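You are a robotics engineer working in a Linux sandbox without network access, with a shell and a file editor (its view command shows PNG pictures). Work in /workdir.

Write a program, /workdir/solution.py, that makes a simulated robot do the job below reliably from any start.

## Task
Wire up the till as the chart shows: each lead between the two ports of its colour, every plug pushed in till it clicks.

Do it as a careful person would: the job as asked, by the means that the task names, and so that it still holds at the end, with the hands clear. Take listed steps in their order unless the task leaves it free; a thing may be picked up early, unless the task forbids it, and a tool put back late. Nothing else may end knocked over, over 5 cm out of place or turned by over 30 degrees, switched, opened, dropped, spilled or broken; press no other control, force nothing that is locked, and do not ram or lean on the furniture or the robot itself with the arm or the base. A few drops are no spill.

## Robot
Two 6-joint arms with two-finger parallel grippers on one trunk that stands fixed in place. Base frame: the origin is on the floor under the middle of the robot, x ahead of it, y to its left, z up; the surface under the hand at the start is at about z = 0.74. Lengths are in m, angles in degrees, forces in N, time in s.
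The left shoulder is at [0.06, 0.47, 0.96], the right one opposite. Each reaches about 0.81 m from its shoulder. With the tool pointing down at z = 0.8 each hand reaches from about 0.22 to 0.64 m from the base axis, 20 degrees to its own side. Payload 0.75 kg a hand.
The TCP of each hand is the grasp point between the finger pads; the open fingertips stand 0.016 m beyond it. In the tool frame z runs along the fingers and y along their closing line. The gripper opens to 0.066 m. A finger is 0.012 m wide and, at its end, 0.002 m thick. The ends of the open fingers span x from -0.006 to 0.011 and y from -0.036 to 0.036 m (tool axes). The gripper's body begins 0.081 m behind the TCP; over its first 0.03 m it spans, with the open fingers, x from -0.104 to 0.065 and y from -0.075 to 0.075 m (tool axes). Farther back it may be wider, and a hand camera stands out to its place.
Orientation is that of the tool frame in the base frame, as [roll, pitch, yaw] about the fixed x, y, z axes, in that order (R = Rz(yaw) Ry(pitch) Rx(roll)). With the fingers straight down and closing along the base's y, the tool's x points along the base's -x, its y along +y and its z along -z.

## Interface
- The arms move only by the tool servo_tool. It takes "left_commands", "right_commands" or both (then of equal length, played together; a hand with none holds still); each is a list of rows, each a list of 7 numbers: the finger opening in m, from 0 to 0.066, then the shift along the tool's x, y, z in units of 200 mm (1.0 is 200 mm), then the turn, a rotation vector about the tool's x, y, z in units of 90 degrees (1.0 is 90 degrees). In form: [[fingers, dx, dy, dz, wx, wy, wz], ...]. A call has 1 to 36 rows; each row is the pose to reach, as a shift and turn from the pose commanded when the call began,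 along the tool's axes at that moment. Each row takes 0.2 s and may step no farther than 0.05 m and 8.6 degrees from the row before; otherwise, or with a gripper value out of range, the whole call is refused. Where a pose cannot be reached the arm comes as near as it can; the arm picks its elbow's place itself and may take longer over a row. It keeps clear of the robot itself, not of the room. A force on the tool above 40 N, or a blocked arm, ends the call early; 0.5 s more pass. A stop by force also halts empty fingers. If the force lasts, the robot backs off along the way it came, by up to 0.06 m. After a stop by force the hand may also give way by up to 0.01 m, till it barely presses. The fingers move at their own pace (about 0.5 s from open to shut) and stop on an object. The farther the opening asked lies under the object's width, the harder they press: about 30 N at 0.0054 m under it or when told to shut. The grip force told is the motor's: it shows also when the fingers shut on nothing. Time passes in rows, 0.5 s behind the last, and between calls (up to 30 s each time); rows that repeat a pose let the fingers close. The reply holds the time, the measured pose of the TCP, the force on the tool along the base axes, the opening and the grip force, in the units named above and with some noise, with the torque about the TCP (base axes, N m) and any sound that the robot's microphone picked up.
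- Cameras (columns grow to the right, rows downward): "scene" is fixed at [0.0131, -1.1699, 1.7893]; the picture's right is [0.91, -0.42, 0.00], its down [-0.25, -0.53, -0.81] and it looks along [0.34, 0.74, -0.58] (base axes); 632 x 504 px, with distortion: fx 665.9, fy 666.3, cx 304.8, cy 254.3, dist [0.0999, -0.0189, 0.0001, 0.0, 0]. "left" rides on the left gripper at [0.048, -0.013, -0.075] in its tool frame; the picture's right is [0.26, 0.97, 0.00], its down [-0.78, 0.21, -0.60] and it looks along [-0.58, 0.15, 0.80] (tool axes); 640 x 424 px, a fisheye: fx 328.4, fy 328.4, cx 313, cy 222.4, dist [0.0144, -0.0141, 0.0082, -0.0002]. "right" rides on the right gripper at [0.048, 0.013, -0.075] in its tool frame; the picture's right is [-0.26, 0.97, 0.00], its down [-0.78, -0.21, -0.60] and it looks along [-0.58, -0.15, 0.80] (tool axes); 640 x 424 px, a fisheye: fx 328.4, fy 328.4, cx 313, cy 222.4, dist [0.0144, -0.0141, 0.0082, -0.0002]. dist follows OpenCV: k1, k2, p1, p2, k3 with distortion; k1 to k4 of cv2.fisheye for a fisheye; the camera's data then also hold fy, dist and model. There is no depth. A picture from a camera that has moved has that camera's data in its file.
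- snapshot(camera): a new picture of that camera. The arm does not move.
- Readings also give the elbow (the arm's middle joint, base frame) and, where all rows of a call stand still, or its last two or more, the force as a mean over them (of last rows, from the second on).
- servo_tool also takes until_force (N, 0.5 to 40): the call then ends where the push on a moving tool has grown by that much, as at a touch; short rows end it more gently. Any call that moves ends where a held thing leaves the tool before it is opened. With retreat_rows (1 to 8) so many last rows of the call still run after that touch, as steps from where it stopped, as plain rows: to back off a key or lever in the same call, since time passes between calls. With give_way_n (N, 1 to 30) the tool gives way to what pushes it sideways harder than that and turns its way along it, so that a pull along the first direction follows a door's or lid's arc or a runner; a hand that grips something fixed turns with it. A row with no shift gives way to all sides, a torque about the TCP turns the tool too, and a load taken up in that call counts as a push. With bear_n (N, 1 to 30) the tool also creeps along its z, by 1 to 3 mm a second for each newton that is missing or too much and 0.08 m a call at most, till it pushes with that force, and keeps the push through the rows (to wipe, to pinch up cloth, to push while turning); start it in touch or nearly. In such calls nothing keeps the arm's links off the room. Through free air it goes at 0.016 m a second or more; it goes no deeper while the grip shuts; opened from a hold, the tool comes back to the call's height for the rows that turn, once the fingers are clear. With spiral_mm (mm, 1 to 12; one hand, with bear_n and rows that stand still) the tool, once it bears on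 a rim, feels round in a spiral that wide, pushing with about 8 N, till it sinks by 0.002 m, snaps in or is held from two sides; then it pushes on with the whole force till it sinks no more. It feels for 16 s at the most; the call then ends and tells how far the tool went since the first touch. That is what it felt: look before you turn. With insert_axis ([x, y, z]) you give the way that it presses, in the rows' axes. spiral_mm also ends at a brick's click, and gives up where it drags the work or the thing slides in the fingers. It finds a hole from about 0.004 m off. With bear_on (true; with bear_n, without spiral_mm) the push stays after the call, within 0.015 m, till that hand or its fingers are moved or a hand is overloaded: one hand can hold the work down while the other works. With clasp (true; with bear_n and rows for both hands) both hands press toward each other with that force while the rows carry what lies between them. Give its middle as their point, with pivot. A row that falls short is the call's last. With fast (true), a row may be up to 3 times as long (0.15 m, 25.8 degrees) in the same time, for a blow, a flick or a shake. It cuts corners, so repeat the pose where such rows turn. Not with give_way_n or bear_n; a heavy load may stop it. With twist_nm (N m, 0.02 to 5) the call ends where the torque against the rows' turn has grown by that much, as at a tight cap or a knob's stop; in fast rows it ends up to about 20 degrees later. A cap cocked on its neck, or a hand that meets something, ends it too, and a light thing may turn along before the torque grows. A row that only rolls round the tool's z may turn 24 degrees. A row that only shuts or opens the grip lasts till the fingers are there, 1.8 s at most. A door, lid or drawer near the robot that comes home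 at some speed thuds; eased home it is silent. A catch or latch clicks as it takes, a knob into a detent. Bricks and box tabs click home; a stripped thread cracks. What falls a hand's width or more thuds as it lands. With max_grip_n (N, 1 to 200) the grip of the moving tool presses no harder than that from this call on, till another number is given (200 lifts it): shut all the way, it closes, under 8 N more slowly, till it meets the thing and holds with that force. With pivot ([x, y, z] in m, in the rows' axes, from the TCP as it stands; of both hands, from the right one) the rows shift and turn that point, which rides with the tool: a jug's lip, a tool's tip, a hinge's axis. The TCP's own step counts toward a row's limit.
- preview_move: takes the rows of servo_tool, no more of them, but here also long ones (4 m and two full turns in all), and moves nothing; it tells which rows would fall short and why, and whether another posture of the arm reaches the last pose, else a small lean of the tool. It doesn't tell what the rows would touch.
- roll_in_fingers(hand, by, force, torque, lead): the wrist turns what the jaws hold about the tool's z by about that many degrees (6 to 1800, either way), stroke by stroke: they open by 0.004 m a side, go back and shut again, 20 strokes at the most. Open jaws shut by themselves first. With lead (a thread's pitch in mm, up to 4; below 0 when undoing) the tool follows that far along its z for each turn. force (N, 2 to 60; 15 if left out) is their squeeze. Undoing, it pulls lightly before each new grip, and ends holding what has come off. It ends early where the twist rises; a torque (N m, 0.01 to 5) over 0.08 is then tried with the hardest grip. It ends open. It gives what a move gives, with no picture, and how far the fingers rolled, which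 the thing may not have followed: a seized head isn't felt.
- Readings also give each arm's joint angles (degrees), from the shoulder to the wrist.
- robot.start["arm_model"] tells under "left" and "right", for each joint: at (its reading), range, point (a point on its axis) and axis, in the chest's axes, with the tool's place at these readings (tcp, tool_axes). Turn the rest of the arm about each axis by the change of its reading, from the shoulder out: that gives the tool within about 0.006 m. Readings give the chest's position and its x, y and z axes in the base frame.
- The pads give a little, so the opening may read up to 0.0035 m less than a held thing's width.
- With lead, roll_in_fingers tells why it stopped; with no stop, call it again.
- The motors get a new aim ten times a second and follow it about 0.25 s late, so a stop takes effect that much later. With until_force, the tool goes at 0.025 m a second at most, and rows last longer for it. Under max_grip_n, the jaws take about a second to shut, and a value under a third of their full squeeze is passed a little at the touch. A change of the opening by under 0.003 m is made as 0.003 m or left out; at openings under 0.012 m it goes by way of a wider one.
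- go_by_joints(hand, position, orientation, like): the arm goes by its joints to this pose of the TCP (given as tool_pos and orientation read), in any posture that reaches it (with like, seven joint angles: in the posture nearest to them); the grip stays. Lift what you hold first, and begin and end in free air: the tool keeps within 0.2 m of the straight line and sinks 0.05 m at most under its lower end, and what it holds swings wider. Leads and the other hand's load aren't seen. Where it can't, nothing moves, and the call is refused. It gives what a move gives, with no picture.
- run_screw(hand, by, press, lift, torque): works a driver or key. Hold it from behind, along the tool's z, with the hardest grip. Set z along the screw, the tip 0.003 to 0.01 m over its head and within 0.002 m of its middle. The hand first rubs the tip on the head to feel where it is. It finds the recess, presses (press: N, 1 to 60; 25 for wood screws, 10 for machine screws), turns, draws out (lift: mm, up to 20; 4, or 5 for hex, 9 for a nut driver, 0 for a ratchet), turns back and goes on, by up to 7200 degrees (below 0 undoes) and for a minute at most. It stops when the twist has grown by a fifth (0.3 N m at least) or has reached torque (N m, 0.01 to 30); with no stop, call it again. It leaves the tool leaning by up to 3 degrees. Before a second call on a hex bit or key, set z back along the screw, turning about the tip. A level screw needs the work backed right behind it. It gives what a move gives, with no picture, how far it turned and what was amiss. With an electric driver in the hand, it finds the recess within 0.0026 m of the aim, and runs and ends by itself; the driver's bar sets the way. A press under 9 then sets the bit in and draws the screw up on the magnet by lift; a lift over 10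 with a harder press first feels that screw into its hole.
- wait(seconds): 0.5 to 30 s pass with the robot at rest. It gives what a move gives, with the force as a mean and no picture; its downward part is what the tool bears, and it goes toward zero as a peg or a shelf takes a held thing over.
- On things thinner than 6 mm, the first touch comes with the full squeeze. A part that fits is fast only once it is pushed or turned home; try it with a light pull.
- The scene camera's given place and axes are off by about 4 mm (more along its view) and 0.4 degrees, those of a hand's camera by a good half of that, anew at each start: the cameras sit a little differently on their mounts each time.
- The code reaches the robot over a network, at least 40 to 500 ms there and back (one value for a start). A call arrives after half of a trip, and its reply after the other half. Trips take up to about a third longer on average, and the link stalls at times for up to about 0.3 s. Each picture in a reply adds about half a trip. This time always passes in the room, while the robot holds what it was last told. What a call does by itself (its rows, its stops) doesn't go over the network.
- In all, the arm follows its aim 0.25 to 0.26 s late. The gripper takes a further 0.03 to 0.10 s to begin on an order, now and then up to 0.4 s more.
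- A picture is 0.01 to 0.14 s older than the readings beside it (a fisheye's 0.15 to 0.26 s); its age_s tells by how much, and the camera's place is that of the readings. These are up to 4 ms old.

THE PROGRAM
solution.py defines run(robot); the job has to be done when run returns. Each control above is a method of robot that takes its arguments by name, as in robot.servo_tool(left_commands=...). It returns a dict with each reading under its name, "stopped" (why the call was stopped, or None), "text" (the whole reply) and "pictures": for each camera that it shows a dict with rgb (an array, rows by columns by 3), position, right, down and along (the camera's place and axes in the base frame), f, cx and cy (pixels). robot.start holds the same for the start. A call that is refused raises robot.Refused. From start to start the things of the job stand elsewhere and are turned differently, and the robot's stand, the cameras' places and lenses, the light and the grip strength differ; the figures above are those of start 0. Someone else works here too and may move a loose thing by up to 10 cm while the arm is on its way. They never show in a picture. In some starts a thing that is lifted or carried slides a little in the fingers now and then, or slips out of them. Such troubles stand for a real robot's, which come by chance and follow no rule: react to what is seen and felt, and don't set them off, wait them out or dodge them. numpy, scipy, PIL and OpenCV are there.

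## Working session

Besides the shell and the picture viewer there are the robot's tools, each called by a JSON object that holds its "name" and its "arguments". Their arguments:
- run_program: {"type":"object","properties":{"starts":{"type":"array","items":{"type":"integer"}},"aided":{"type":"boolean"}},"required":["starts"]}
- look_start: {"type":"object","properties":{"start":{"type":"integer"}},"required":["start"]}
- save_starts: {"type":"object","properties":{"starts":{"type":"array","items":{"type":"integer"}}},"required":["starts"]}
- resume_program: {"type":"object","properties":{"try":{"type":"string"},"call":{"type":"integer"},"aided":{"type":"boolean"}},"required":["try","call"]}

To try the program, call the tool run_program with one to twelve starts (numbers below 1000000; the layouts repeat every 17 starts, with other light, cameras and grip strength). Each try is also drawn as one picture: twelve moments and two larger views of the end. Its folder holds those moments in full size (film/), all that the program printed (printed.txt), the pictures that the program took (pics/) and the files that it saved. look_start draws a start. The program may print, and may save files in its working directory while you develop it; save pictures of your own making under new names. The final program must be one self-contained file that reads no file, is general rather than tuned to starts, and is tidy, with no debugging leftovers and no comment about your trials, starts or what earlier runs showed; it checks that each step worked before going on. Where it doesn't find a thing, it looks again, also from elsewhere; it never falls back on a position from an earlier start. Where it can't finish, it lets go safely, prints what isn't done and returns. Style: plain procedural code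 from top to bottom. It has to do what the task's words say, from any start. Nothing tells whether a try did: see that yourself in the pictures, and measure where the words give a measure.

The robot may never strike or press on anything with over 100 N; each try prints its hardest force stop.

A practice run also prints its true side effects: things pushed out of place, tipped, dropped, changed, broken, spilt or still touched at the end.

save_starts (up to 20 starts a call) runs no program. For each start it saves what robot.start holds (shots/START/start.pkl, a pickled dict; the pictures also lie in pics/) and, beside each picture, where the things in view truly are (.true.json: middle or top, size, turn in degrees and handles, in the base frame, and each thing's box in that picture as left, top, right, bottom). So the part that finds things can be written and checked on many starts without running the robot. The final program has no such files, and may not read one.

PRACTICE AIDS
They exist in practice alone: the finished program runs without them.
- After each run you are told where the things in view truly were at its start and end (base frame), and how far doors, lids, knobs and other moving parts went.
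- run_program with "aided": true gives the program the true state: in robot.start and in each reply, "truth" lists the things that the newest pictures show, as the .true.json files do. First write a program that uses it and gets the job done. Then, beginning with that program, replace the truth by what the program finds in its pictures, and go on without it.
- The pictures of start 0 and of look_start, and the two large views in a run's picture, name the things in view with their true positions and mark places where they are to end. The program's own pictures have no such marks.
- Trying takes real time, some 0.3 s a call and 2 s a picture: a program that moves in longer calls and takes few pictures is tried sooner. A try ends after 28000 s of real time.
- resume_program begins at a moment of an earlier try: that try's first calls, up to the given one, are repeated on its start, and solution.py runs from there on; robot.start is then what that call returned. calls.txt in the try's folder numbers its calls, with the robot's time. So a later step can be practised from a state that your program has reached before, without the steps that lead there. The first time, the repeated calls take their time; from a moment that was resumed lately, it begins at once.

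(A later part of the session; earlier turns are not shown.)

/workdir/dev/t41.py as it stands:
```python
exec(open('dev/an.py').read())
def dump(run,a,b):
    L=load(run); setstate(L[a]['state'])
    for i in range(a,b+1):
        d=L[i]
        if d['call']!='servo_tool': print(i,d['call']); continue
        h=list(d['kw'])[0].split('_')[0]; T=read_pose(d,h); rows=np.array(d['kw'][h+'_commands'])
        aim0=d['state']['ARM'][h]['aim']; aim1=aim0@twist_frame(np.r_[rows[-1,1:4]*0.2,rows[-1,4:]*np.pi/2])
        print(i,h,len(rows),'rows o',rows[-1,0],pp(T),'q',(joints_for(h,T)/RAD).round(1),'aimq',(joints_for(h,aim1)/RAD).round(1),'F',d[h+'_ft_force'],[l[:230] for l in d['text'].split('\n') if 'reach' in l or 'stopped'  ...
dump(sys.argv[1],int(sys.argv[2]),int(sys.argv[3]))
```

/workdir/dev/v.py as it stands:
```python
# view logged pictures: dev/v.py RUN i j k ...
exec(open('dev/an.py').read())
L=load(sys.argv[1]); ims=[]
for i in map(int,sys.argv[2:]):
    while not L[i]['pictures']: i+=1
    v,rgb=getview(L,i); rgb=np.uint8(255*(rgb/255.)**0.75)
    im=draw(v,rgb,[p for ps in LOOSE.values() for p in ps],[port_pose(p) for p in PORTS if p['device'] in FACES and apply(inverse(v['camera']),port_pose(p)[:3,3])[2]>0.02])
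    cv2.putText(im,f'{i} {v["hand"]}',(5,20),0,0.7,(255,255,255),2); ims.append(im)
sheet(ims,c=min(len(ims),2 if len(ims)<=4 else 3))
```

```bash
cd /workdir; sed -n '/^\[509\]/,/^\[559\]/p' runs/045_start2/printed.txt | cut -c1-220; python dev/v.py 045_start2 146 203 482 510 524 633
```

```text
[509]    sight -> red [172.8  62.3 749.2] [ -0.9   0.7 -90.3] rim 0.092 [([0.177, 0.062, 0.747], 180.0, 88), ([0.411, 0.087, 0.785], -93.0, 91)]
Trying again: the left hand cannot take the red plug well.
[509] t=1047.7 tug red
[517]    caught_cord -> False
[517] t=1072.0 lay_down [-20.   -0.   12.4] tilt -0.1 side False firm False w 0.0009
[526]    lay_down -> []
[526]    tug -> []
Trying again: the red lead had to be moved first.
[526] t=1086.6 search blue
[528] t=1091.3 pick blue [ 338.1 -112.5  747. ] [-0.2 -1.  31.4] right t20 l0 a-4 s14 -> till 0.7
[531]    sight -> blue SIDE [ 337.3 -110.4  748.7] [89.6  0.4 30.2] rim 0.078 [([0.411, 0.007, 0.784], -85.0, 93), ([0.344, -0.11, 0.748], 139.0, 90)]
[534]    sight -> blue SIDE [ 336.9 -111.2  748.5] [88.1 -0.8 30.1] rim 0.086 [([0.411, 0.007, 0.784], -85.0, 93), ([0.344, -0.11, 0.748], 139.0, 90)]
[540]    caught_cord -> False
[540]    check_load -> True [-1.8  0.8  7.1] tilt -1.0 side True firm False w 0.0118
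[540]    pick -> [-1.8  0.8  7.1] tilt -1.0 side True firm True w 0.0118
[540] t=1115.2 lay_down [-1.8  0.8  7.1] tilt -1.0 side True firm True w 0.0118
[547]    lay_down -> ['blue SIDE [270.1 -36.5 749.7] [81.  -0.  29.3]']
[547] t=1127.8 search red
[558] t=1155.6 pick blue SIDE [269.4 -35.4 748.9] [83.9  0.4 30.8] left t0 l0 a-4 s14 -> None 3.5
[560]    sight -> blue SIDE [269.2 -35.3 750.6] [91.3  0.3 31.4] rim 0.079 [([0.411, 0.007, 0.784], -85.0, 93), ([0.276, -0.036, 0.749], 120.0, 90)]
[562]    sight -> blue SIDE [270.2 -35.5 749.5] [82.   0.9 30.2] rim 0.060 [([0.411, 0.007, 0.784], -85.0, 93), ([0.276, -0.036, 0.749], 120.0, 90)]
[568]    caught_cord -> False
[568]    check_load -> True [-1.  -0.2  6.9] tilt 0.4 side True firm False w 0.012
[568]    pick -> [-1.  -0.2  6.9] tilt 0.4 side True firm True w 0.012
[568] t=1171.9 lay_down [-1.  -0.2  6.9] tilt 0.4 side True firm True w 0.012
[575]    lay_down -> ['red [161.3  -6.  749.5] [   1.4    1.7 -125.2]', 'blue SIDE [ 269.6 -127.4  749.3] [ 84.4   0.9 -17.5]']
[575] t=1185.6 pick blue SIDE [ 269.6 -127.4  749.3] [ 84.4   0.9 -17.5] right t0 l0 a-4 s14 -> None 3.5
[578]    sight -> blue SIDE [ 270.5 -126.9  748.5] [ 91.3   0.9 -15.4] rim 0.082 [([0.411, 0.007, 0.784], -85.0, 92), ([0.276, -0.126, 0.749], 74.0, 90)]
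[580]    sight -> blue SIDE [ 271.3 -127.2  747.3] [ 89.7  -1.3 -15.8] rim 0.074 [([0.411, 0.007, 0.784], -85.0, 92), ([0.276, -0.126, 0.749], 74.0, 90)]
[587]    caught_cord -> False
[587]    check_load -> True [1.  0.8 6.8] tilt 0.7 side True firm False w 0.012
[587]    pick -> [1.  0.8 6.8] tilt 0.7 side True firm True w 0.012
[587] t=1211.1 lay_down [1.  0.8 6.8] tilt 0.7 side True firm True w 0.012
[596]    lay_down -> ['red [161.3  -6.  749.5] [   1.4    1.7 -125.2]', 'blue SIDE [ 312.7 -133.8  748.1] [80.7  0.2  9.7]']
[596] t=1225.5 pick blue SIDE [ 312.7 -133.8  748.1] [80.7  0.2  9.7] right t0 l0 a-4 s14 -> None 3.5
[598]    sight -> blue SIDE [ 311.3 -132.   751.2] [90.8  2.3 11.5] rim 0.081 [([0.411, 0.007, 0.784], -86.0, 92), ([0.318, -0.132, 0.75], 100.0, 90)]
[600]    sight -> blue SIDE [ 312.5 -131.9  748.1] [88.7 -3.4 11.8] rim 0.074 [([0.411, 0.007, 0.784], -86.0, 92), ([0.318, -0.132, 0.75], 100.0, 90)]
[606]    caught_cord -> False
[606]    check_load -> True [-1.   0.7  6.7] tilt -5.3 side True firm False w 0.0118
[606]    pick -> [-1.   0.7  6.7] tilt -5.3 side True firm True w 0.0118
[606] t=1243.0 lay_down [-1.   0.7  6.7] tilt -5.3 side True firm True w 0.0118
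[613]    lay_down -> ['red [161.3  -6.  749.5] [   1.4    1.7 -125.2]', 'blue SIDE [ 355.9 -132.9  748.2] [81.8  0.6 28.3]']
[613] t=1254.8 pick blue SIDE [ 355.9 -132.9  748.2] [81.8  0.6 28.3] right t0 l0 a-4 s14 -> None 3.5
[615]    sight -> blue SIDE [ 354.5 -131.8  750.4] [89.4  2.2 30.5] rim 0.079 [([0.411, 0.007, 0.784], -86.0, 92), ([0.362, -0.131, 0.75], 119.0, 90)]
[617]    sight -> blue SIDE [ 356.1 -130.7  746.8] [89.9 -2.  30.5] rim 0.068 [([0.411, 0.007, 0.784], -86.0, 92), ([0.362, -0.131, 0.75], 119.0, 90)]
[625]    caught_cord -> False
[625]    check_load -> True [2.2 0.2 4.6] tilt -1.6 side True firm False w 0.012
[625]    pick -> [2.2 0.2 4.6] tilt -1.6 side True firm True w 0.012
[625] t=1275.1 lay_down [2.2 0.2 4.6] tilt -1.6 side True firm True w 0.012
[632]    lay_down -> ['red [161.3  -6.  749.5] [   1.4    1.7 -125.2]', 'blue SIDE [337.8 -92.2 748.1] [81.4  0.6 31.3]']
[632] t=1286.8 pick red [161.3  -6.  749.5] [   1.4    1.7 -125.2] left t40 l-38 a-22 s8 -> None 17.9
[635]    sight -> red [160.5  -2.2 748. ] [   1.8    2.9 -121.1] rim 0.038 [([0.167, -0.003, 0.747], 148.0, 88), ([0.404, 0.056, 0.784], -82.0, 91)]
Trying again: the left hand cannot take the red plug well.
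[637] t=1309.0 tug red
Trying again: the red cord is not where it was.
[640] t=1330.9 pick red [162.8  -4.5 748.7] [  -1.7    1.  -120. ] left t30 l-44 a-22 s8 -> None 11.5
Trying again: the red plug is not where it was.
[645] t=1350.8 search red
[659] t=1401.8 pick blue SIDE [338.  -91.4 749.3] [87.6 -0.5 33.9] right t0 l0 a-4 s14 -> None 3.5
[662]    sight -> blue SIDE [337.3 -91.6 750.4] [90.1  2.4 33.9] rim 0.080 [([0.411, 0.007, 0.784], -86.0, 92), ([0.345, -0.092, 0.749], 123.0, 90)]
[664]    sight -> blue SIDE [337.7 -92.1 749.5] [80.   1.1 32.5] rim 0.085 [([0.411, 0.007, 0.784], -86.0, 92), ([0.345, -0.092, 0.749], 123.0, 90)]
[670]    caught_cord -> False
[670]    check_load -> True [-0.1  0.8  5.8] tilt -3.9 side True firm False w 0.0118
[670]    pick -> [-0.1  0.8  5.8] tilt -3.9 side True firm True w 0.0118
[670] t=1426.5 lay_down [-0.1  0.8  5.8] tilt -3.9 side True firm True w 0.0118
[678]    lay_down -> ['red [160.7  -2.7 748.2] [   1.2    0.7 -120. ]', 'blue SIDE [ 357.2 -172.   748.9] [80.3  0.6 25.8]']
[678] t=1439.6 pick blue SIDE [ 357.2 -172.   748.9] [80.3  0.6 25.8] right t10 l0 a-9 s14 -> None 4.0
[680]    sight -> blue SIDE [ 355.8 -170.8  750.2] [88.6 -1.5 28.5] rim 0.074 [([0.411, 0.007, 0.784], -86.0, 92), ([0.363, -0.17, 0.75], 117.0, 90)]
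[682]    sight -> blue SIDE [ 357.2 -170.3  748.9] [87.9 -6.  29.2] rim 0.066 [([0.411, 0.007, 0.784], -86.0, 92), ([0.363, -0.17, 0.75], 117.0, 90)]
[688]    caught_cord -> False
[688]    check_load -> True [1.  0.5 7.7] tilt 9.6 side True firm False w 0.012
[688]    pick -> [1.  0.5 7.7] tilt 9.6 side True firm True w 0.012
[688] t=1457.4 lay_down [1.  0.5 7.7] tilt 9.6 side True firm True w 0.012
[695]    lay_down -> ['red [160.7  -2.7 748.2] [   1.2    0.7 -120. ]', 'blue SIDE [352.  -47.4 748.4] [82.   0.8 41.6]']
[695] t=1470.2 pick blue SIDE [352.  -47.4 748.4] [82.   0.8 41.6] right t0 l0 a-4 s14 -> None 3.5
[697]    sight -> blue SIDE [350.4 -46.8 749.5] [90.1  0.3 44.5] rim 0.080 [([0.411, 0.007, 0.784], -86.0, 92), ([0.358, -0.047, 0.75], 133.0, 90)]
[699]    sight -> blue SIDE [351.2 -45.8 747.3] [88.5 -2.8 44.7] rim 0.068 [([0.411, 0.007, 0.784], -86.0, 92), ([0.358, -0.047, 0.75], 133.0, 90)]
[707]    caught_cord -> False
[707]    check_load -> True [1.7 0.5 7.1] tilt -0.7 side True firm False w 0.012
[707]    pick -> [1.7 0.5 7.1] tilt -0.7 side True firm True w 0.012
[707] t=1489.6 lay_down [1.7 0.5 7.1] tilt -0.7 side True firm True w 0.012
[714]    lay_down -> ['red [160.7  -2.7 748.2] [   1.2    0.7 -120. ]', 'blue SIDE [308.9 -32.  749. ] [84.9  1.3 13.2]']
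[714] t=1503.5 pick blue SIDE [308.9 -32.  749. ] [84.9  1.3 13.2] left t0 l0 a-4 s14 -> None 3.5
[717]    sight -> blue SIDE [308.  -29.3 749.9] [92.2  1.4 13.4] rim 0.084 [([0.411, 0.007, 0.784], -86.0, 92), ([0.315, -0.029, 0.749], 103.0, 90)]
[719]    sight -> blue SIDE [308.4 -28.8 749. ] [86.9 -0.2 12.4] rim 0.061 [([0.411, 0.007, 0.784], -86.0, 92), ([0.315, -0.029, 0.749], 103.0, 90)]
[725]    caught_cord -> False
[725]    check_load -> True [-1.7  0.1  8.5] tilt 1.6 side True firm False w 0.0118
[725]    pick -> [-1.7  0.1  8.5] tilt 1.6 side True firm True w 0.0118
[725] t=1528.3 lay_down [-1.7  0.1  8.5] tilt 1.6 side True firm True w 0.0118
[732]    lay_down -> ['red [160.7  -2.7 748.2] [   1.2    0.7 -120. ]', 'blue SIDE [289.7 -88.  749.2] [86.8  0.6 -0.5]']
[732] t=1541.9 pick blue SIDE [289.7 -88.  749.2] [86.8  0.6 -0.5] left t10 l-10 a-4 s14 -> None 4.6
[734]    sight -> blue SIDE [288.5 -87.4 750.2] [87.8  0.4  0.5] rim 0.079 [([0.411, 0.007, 0.784], -86.0, 92), ([0.296, -0.087, 0.749], 90.0, 90)]
[736]    sight -> blue SIDE [289.5 -87.7 749.4] [83.  -1.  -0.2] rim 0.082 [([0.411, 0.007, 0.784], -86.0, 92), ([0.296, -0.087, 0.749], 90.0, 90)]
[742]    caught_cord -> False
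[742]    check_load -> True [-0.6 -0.1 11. ] tilt 11.5 side True firm False w 0.0118
[742]    pick -> [-0.6 -0.1 11. ] tilt 11.5 side True firm True w 0.0118
[742] t=1562.0 lay_down [-0.6 -0.1 11. ] tilt 11.5 side True firm True w 0.0118
[749]    lay_down -> ['red [160.7  -2.7 748.2] [   1.2    0.7 -120. ]', 'blue SIDE [ 309.2 -124.5  749.4] [ 86.6   0.1 -12.8]']
Not done: the blue port of the till has no plug.
Not done: the red port of the till has no plug.
```

View /workdir/out/a.png

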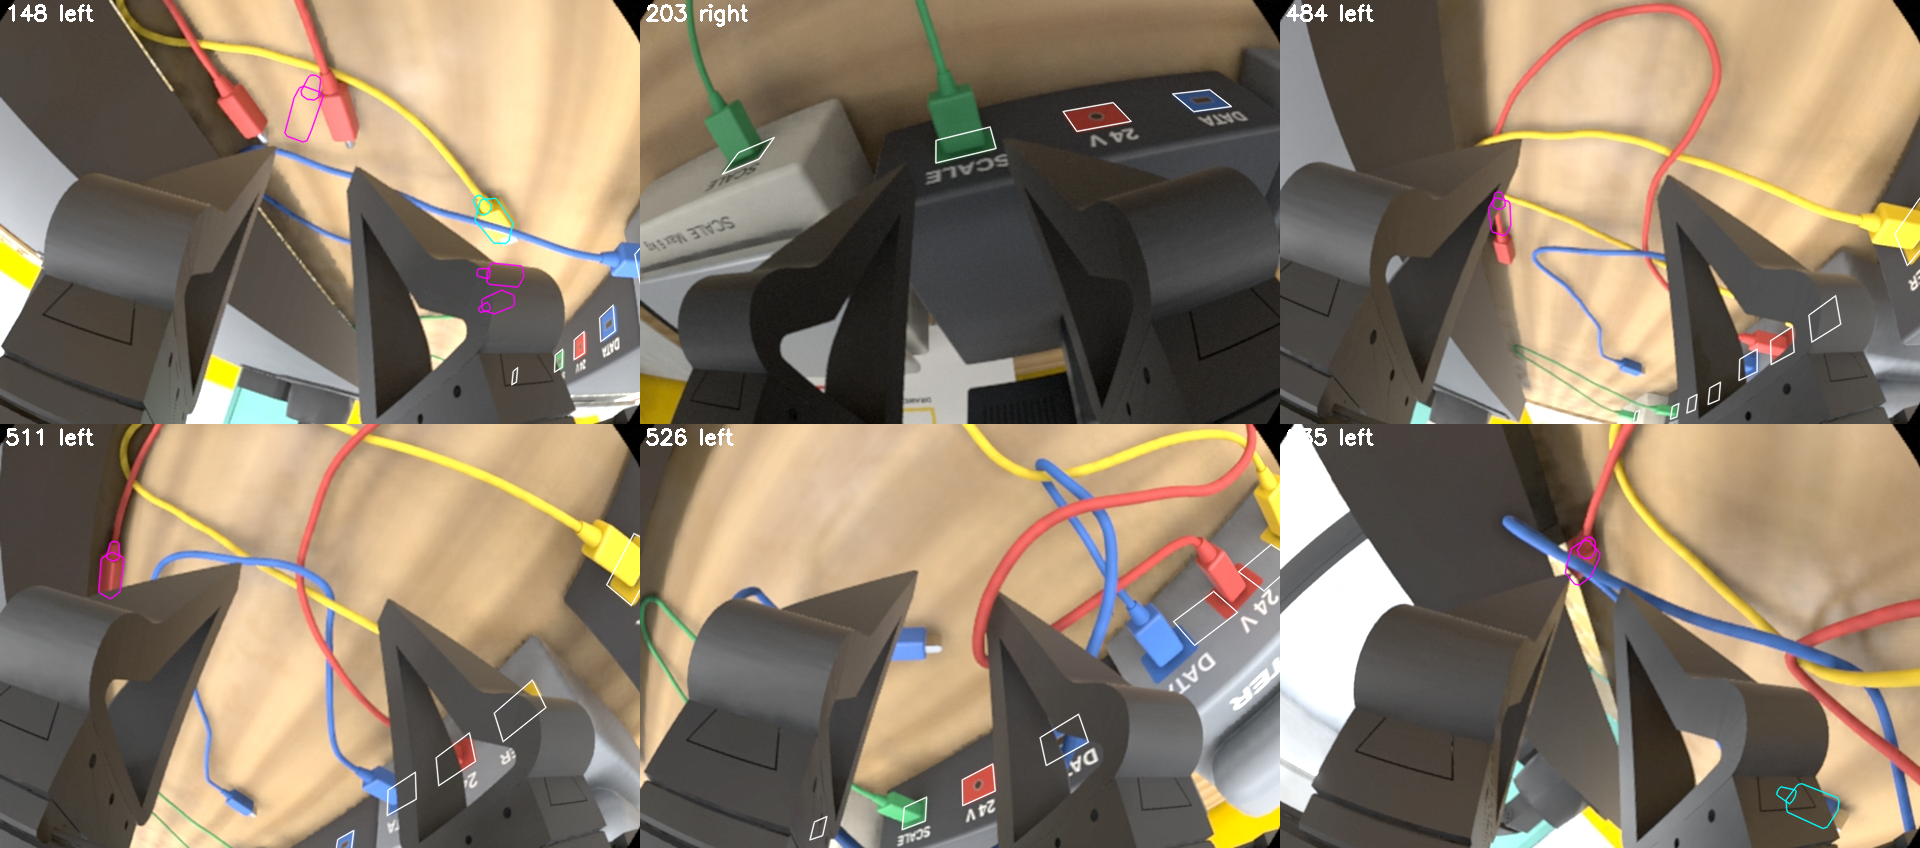

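View /workdir/runs/045_start2/film.png

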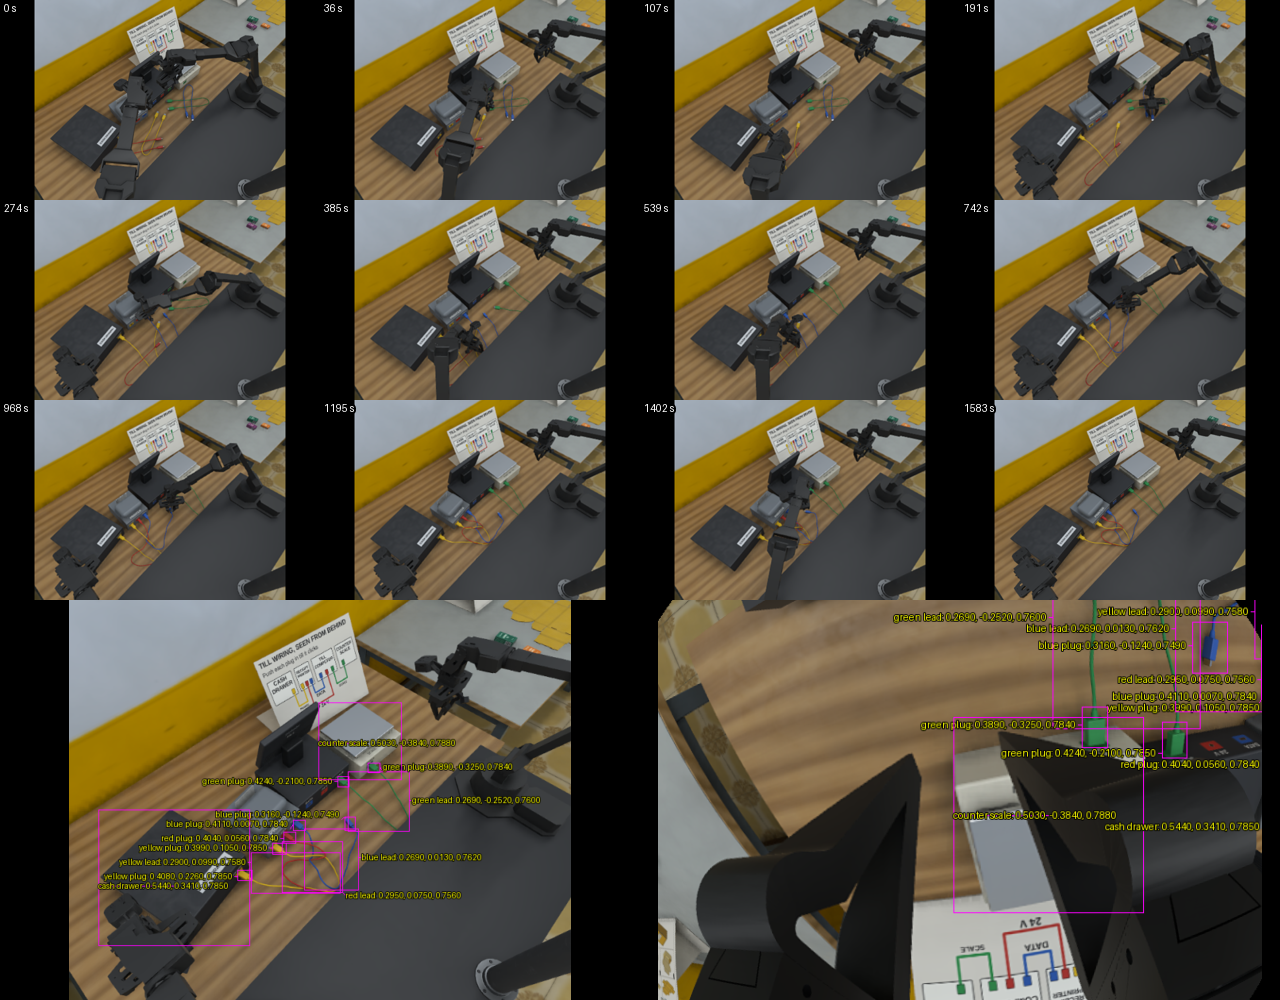

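```bash
cd /workdir; python dev/t41.py 045_start2 149 158 | cut -c1-230; python dev/t41.py 045_start2 215 223 | cut -c1-230; python dev/v.py 045_start2 152 156 211 221 231 490
```

```text
149 left 10 rows o 0.020999999999999998 [247.9 134.3 812.2] [-135.8   11.3  100.8] q [ 41.4  35.  101.8  41.8  72.8 -66.1] aimq [ 41.1  35.4 101.6  41.9  72.8 -66. ] F [-6.8, 5.5, 2.5] []
150 snapshot
151 left 5 rows o 0.020999999999999998 [216.9 123.8 778.9] [-135.8   11.   101.4] q [ 45.4  37.8 105.5  46.   66.1 -68.4] aimq [ 45.5  38.3 106.1  46.2  65.7 -68.8] F [3.1, -1.5, 3.9] []
152 snapshot
153 left 6 rows o 0.020999999999999998 [205.  118.9 766.1] [-136.1   11.1  101.9] q [ 47.1  39.  106.9  48.2  63.2 -69.5] aimq [ 47.1  39.7 107.   48.1  63.3 -69.8] F [2.4, -0.1, 4.1] []
154 left 3 rows o 0.020999999999999998 [203.6 119.1 763.3] [-135.9   11.   101.7] q [ 47.2  39.5 106.8  48.3  63.2 -69.8] aimq [ 47.5  40.  107.2  48.6  62.8 -70.1] F [0.3, 5.6, 8.7] []
155 left 3 rows o 0.020999999999999998 [203.5 119.1 763.2] [-135.9   11.2  101.5] q [ 47.2  39.5 106.8  48.4  63.2 -70.1] aimq [ 47.7  40.1 107.2  48.8  62.7 -70.3] F [3.7, 4.0, 8.5] []
156 left 3 rows o 0.020999999999999998 [203.6 119.1 763.2] [-135.9   11.2  101.5] q [ 47.2  39.5 106.8  48.3  63.2 -70.1] aimq [ 47.9  40.1 107.3  49.   62.5 -70.2] F [4.7, 6.1, 12.2] []
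157 left 5 rows o 0.0 [206.3 116.5 767.6] [-135.7   11.9  102.6] q [ 46.8  38.9 106.9  49.3  63.2 -70.2] aimq [ 47.9  40.1 107.3  49.   62.5 -70.2] F [1.9, 0.5, 3.1] ['stopped in row 3 (left hand): the held thing left the tool; th
158 left 2 rows o 0.0 [206.1 116.4 767.6] [-135.6   11.9  102.7] q [ 46.8  39.  106.9  49.4  63.2 -70.2] aimq [ 47.   39.4 107.3  49.3  63.  -70.3] F [6.8, -4.3, 5.1] []
215 left 5 rows o 0.012 [227.6 106.2 804.6] [140.9   6.1 -94. ] q [ 53.1  42.7  84.4  25.1  85.  131.7] aimq [ 53.   41.2  83.9  24.9  85.2 131.7] F [-1.7, 1.5, -5.6] []
216 left 36 rows o 0.020999999999999998 [240.6 111.1 817. ] [-141.9    3.5   94.6] q [ 48.3  36.1  93.9  32.5  75.6 -53.9] aimq [ 47.9  34.4  94.3  33.   75.3 -54.5] F [7.1, -9.3, -5.4] []
217 snapshot
218 left 5 rows o 0.020999999999999998 [209.1 119.4 780.1] [-141.8    4.1   92.6] q [ 50.8  37.7 100.5  34.8  68.3 -58.9] aimq [ 50.9  38.3 100.9  34.6  68.1 -58.8] F [3.0, -2.0, 3.7] []
219 snapshot
220 left 6 rows o 0.020999999999999998 [199.3 119.5 765.8] [-142.     3.9   92.4] q [ 52.   39.  101.8  35.6  65.8 -59.7] aimq [ 52.2  39.6 102.3  35.9  65.4 -59.7] F [1.7, -1.3, 3.7] []
221 left 3 rows o 0.020999999999999998 [197.  118.4 762.5] [-142.     3.9   92.5] q [ 52.3  39.4 101.9  36.   65.2 -59.8] aimq [ 52.5  39.9 102.6  36.2  64.8 -59.9] F [6.1, -1.7, 9.2] []
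222 left 5 rows o 0.0 [201.  117.2 768. ] [-142.     4.6   93.5] q [ 51.7  38.6 102.   36.6  65.3 -59.8] aimq [ 52.5  39.9 102.6  36.2  64.8 -59.9] F [-1.0, 0.1, 1.1] ['stopped in row 2 (left hand): the held thing left the tool; t
223 left 2 rows o 0.0 [201.  117.2 767.9] [-142.     4.6   93.5] q [ 51.7  38.6 102.   36.6  65.3 -59.8] aimq [ 51.8  39.2 102.4  36.6  65.1 -59.9] F [3.2, -2.2, 6.0] []
```

View /workdir/out/a.png

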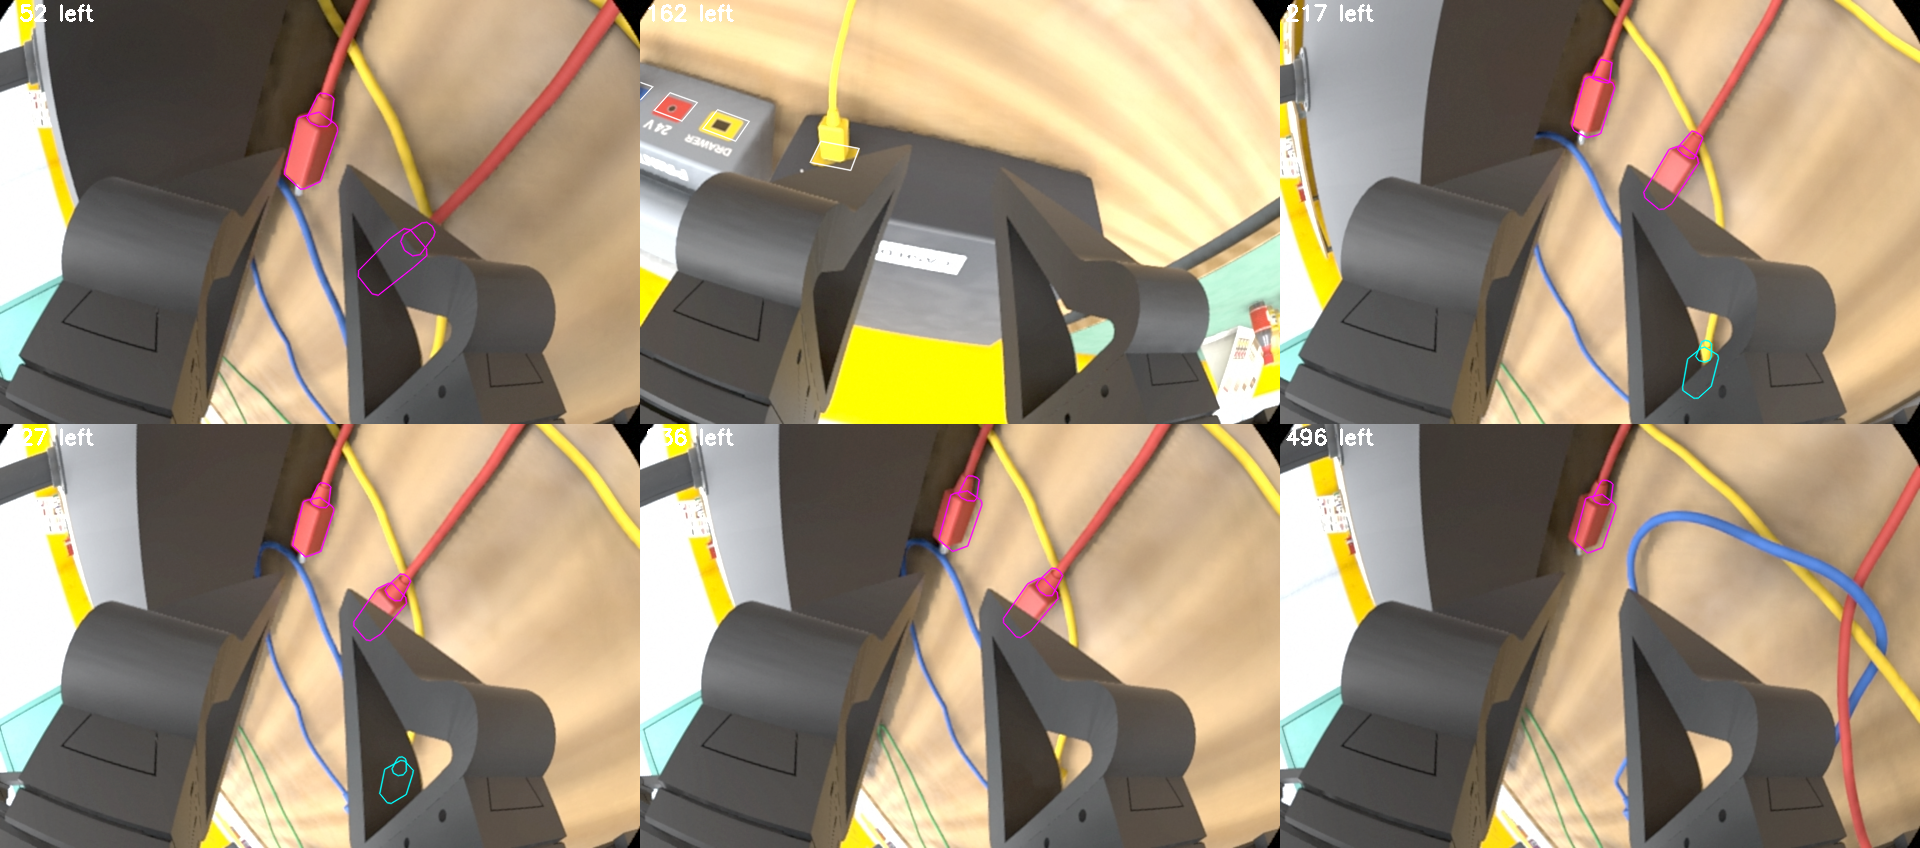

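```bash
cd /workdir; grep -B2 "did not shut" runs/045_start1[036]/printed.txt runs/044_start*/printed.txt | grep -E "caught_cord|did not" | sed 's/runs\///; s/\/printed.txt//' | cut -c1-120; python dev/v.py 045_start10 457 459 508 510 591 593
```

```text
045_start10-[252]    caught_cord -> True
045_start10:Trying again: the fingers did not shut on the blue lead alone.
045_start10-[460]    caught_cord -> True
045_start10:Trying again: the fingers did not shut on the green lead alone.
045_start10-[512]    caught_cord -> True
045_start10:Trying again: the fingers did not shut on the green lead alone.
045_start10-[527]    caught_cord -> True
045_start10:Trying again: the fingers did not shut on the green lead alone.
045_start10-[542]    caught_cord -> True
045_start10:Trying again: the fingers did not shut on the green lead alone.
045_start10-[578]    caught_cord -> True
045_start10:Trying again: the fingers did not shut on the green lead alone.
045_start10-[593]    caught_cord -> True
045_start10:Trying again: the fingers did not shut on the green lead alone.
045_start10-[608]    caught_cord -> True
045_start10:Trying again: the fingers did not shut on the green lead alone.
045_start10-[621]    caught_cord -> True
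045_start10:Trying again: the fingers did not shut on the green lead alone.
045_start10-[634]    caught_cord -> True
045_start10:Trying again: the fingers did not shut on the green lead alone.
045_start10-[649]    caught_cord -> True
045_start10:Trying again: the fingers did not shut on the green lead alone.
045_start13-[229]    caught_cord -> True
045_start13:Trying again: the fingers did not shut on the blue lead alone.
045_start13-[345]    caught_cord -> True
045_start13:Trying again: the fingers did not shut on the blue lead alone.
045_start13-[361]    caught_cord -> True
045_start13:Trying again: the fingers did not shut on the blue lead alone.
045_start13-[376]    caught_cord -> True
045_start13:Trying again: the fingers did not shut on the blue lead alone.
045_start13-[391]    caught_cord -> True
045_start13:Trying again: the fingers did not shut on the blue lead alone.
045_start13-[480]    caught_cord -> True
045_start13:Trying again: the fingers did not shut on the blue lead alone.
045_start13-[498]    caught_cord -> True
045_start13:Trying again: the fingers did not shut on the blue lead alone.
045_start13-[535]    caught_cord -> True
045_start13:Trying again: the fingers did not shut on the blue lead alone.
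045_start13-[596]    caught_cord -> True
045_start13:Trying again: the fingers did not shut on the blue lead alone.
045_start13-[611]    caught_cord -> True
045_start13:Trying again: the fingers did not shut on the blue lead alone.
045_start13-[626]    caught_cord -> True
045_start13:Trying again: the fingers did not shut on the blue lead alone.
045_start13-[641]    caught_cord -> True
045_start13:Trying again: the fingers did not shut on the blue lead alone.
045_start13-[688]    caught_cord -> True
045_start13:Trying again: the fingers did not shut on the blue lead alone.
045_start13-[704]    caught_cord -> True
045_start13:Trying again: the fingers did not shut on the blue lead alone.
045_start13-[789]    caught_cord -> True
045_start13:Trying again: the fingers did not shut on the blue lead alone.
045_start13-[804]    caught_cord -> True
045_start13:Trying again: the fingers did not shut on the blue lead alone.
045_start13-[829]    caught_cord -> True
045_start13:Trying again: the fingers did not shut on the blue lead alone.
045_start16-[276]    caught_cord -> True
045_start16:Trying again: the fingers did not shut on the green lead alone.
045_start16-[291]    caught_cord -> True
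045_start16:Trying again: the fingers did not shut on the green lead alone.
045_start16-[579]    caught_cord -> True
045_start16:Trying again: the fingers did not shut on the blue lead alone.
045_start16:Trying again: the fingers did not shut on the blue lead alone.
044_start10:Trying again: the fingers did not shut on the yellow plug alone.
044_start10:Trying again: the fingers did not shut on the red plug alone.
044_start14:Trying again: the fingers did not shut on the red plug alone.
044_start14:Trying again: the fingers did not shut on the blue plug alone.
```

View /workdir/out/a.png

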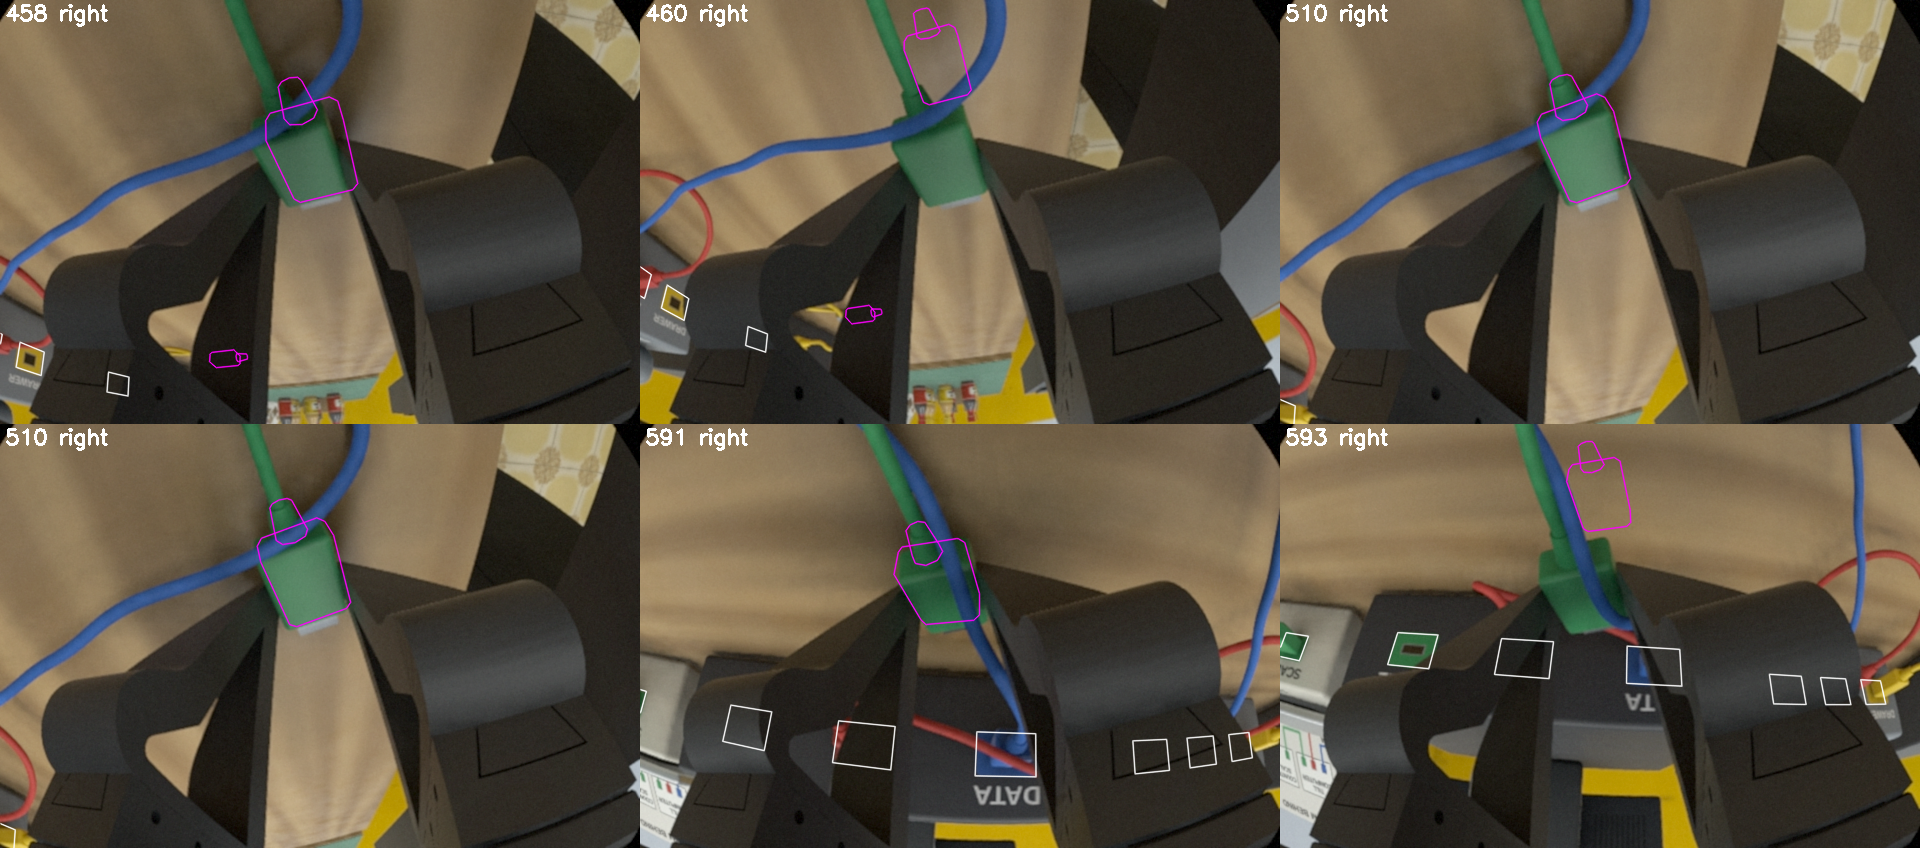

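```bash
cd /workdir; grep -l "heard=pop" runs/*/printed.txt; grep -B12 -A3 "heard=pop" runs/04*/printed.txt | cut -c1-200 | head -50; python dev/v.py 045_start13 229 345 480 596 688 789
```

```text
runs/044_start14/printed.txt
runs/044_start14/printed.txt-[518]    lay_down -> []
runs/044_start14/printed.txt-[518]    tug -> []
runs/044_start14/printed.txt-Trying again: the red lead had to be moved first.
runs/044_start14/printed.txt-[518] t=1419.7 search red
runs/044_start14/printed.txt-[527] t=1445.8 pick red [204.1  -6.  747.4] [   3.4   -0.9 -140.3] left t40 l20 a-22 s8 -> None 6.7
runs/044_start14/printed.txt-[530]    sight -> red [204.3  -7.1 746.8] [  -0.3    0.2 -140.1] rim 0.061 [([0.195, -0.004, 0.746], 130.0, 90), ([0.422, 0.084, 0.784], -90.0, 92)]
runs/044_start14/printed.txt-[533]    sight -> red [204.7  -6.8 746.3] [   2.1    0.5 -139.8] rim 0.045 [([0.195, -0.004, 0.746], 130.0, 90), ([0.422, 0.084, 0.784], -90.0, 92)]
runs/044_start14/printed.txt-[540]    check_load -> True [ 5.7 -0.1  9.4] tilt 46.8 side False firm True w 0.013
runs/044_start14/printed.txt-[540]    pick -> [ 5.7 -0.1  9.4] tilt 46.8 side False firm True w 0.013
runs/044_start14/printed.txt-[540] t=1484.1 lay_down [ 5.7 -0.1  9.4] tilt 46.8 side False firm True w 0.013
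runs/044_start14/printed.txt-[548]    lay_down -> ['red [ 371.5 -106.7  748.1] [  0.5   4.3 -43.1]']
runs/044_start14/printed.txt-[548] t=1504.9 pick red [ 371.5 -106.7  748.1] [  0.5   4.3 -43.1] right t25 l10 a3 s14 -> till 1.2
runs/044_start14/printed.txt:   [549] !! stopped=None heard=pop []
runs/044_start14/printed.txt-Trying again: the red plug is not where it was.
runs/044_start14/printed.txt-[551] t=1518.6 search blue
runs/044_start14/printed.txt-[604] t=1698.2 pick blue [262.8 382.1 748.1] [ -4.2   0.2 -59.3] left t-10 l0 a-22 s14 -> None 5.3
runs/044_start14/printed.txt-[606]    sight -> blue [263.9 381.7 749.3] [ -5.3  -2.2 -57.1] rim 0.067 [([0.264, 0.375, 0.784], 178.0, 92), ([0.251, 0.384, 0.751], -148.0, 90)]
runs/044_start14/printed.txt-   [607] !! stopped=stopped in row 4 (left hand): the force on the tool passed its limit at 55 N (the readings are from after the stop); the commanded pose is now the meas
runs/044_start14/printed.txt-Trying again: the left arm was held up.
runs/044_start14/printed.txt-[609] t=1711.8 pick blue [263.9 381.7 749.3] [ -5.3  -2.2 -57.1] left t10 l0 REV a-9 s14 -> None 4.6
runs/044_start14/printed.txt-Trying again: the blue plug is not where it was.
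runs/044_start14/printed.txt-[611] t=1721.7 search blue
runs/044_start14/printed.txt-[663] t=1893.8 pick blue [262.3 383.7 745.3] [ -6.    3.2 -58.6] left t10 l-10 a-22 s14 -> None 5.9
runs/044_start14/printed.txt-[665]    sight -> blue [264.4 382.1 749.7] [  5.3   1.3 -56.5] rim 0.058 [([0.264, 0.375, 0.783], 178.0, 97), ([0.251, 0.384, 0.751], -148.0, 90)]
runs/044_start14/printed.txt-[667]    sight -> blue [260.2 386.  757.9] [ -0.4  13.5 -59. ] rim 0.055 [([0.264, 0.374, 0.776], 176.0, 113), ([0.25, 0.384, 0.75], -148.0, 90)]
runs/044_start14/printed.txt:   [668] !! stopped=None heard=pop []
runs/044_start14/printed.txt-Trying again: the fingers did not shut on the blue plug alone.
runs/044_start14/printed.txt-[675] t=1921.1 pick blue [258.7 381.3 753.2] [ 16.4   1.2 -60.2] left t30 l10 REV a-4 s14 -> None 5.5
runs/044_start14/printed.txt-   [677] !! stopped=stopped in row 8 (left hand): the force on the tool passed its limit at 43 N (the readings are from after the stop); the commanded pose is now the meas
```

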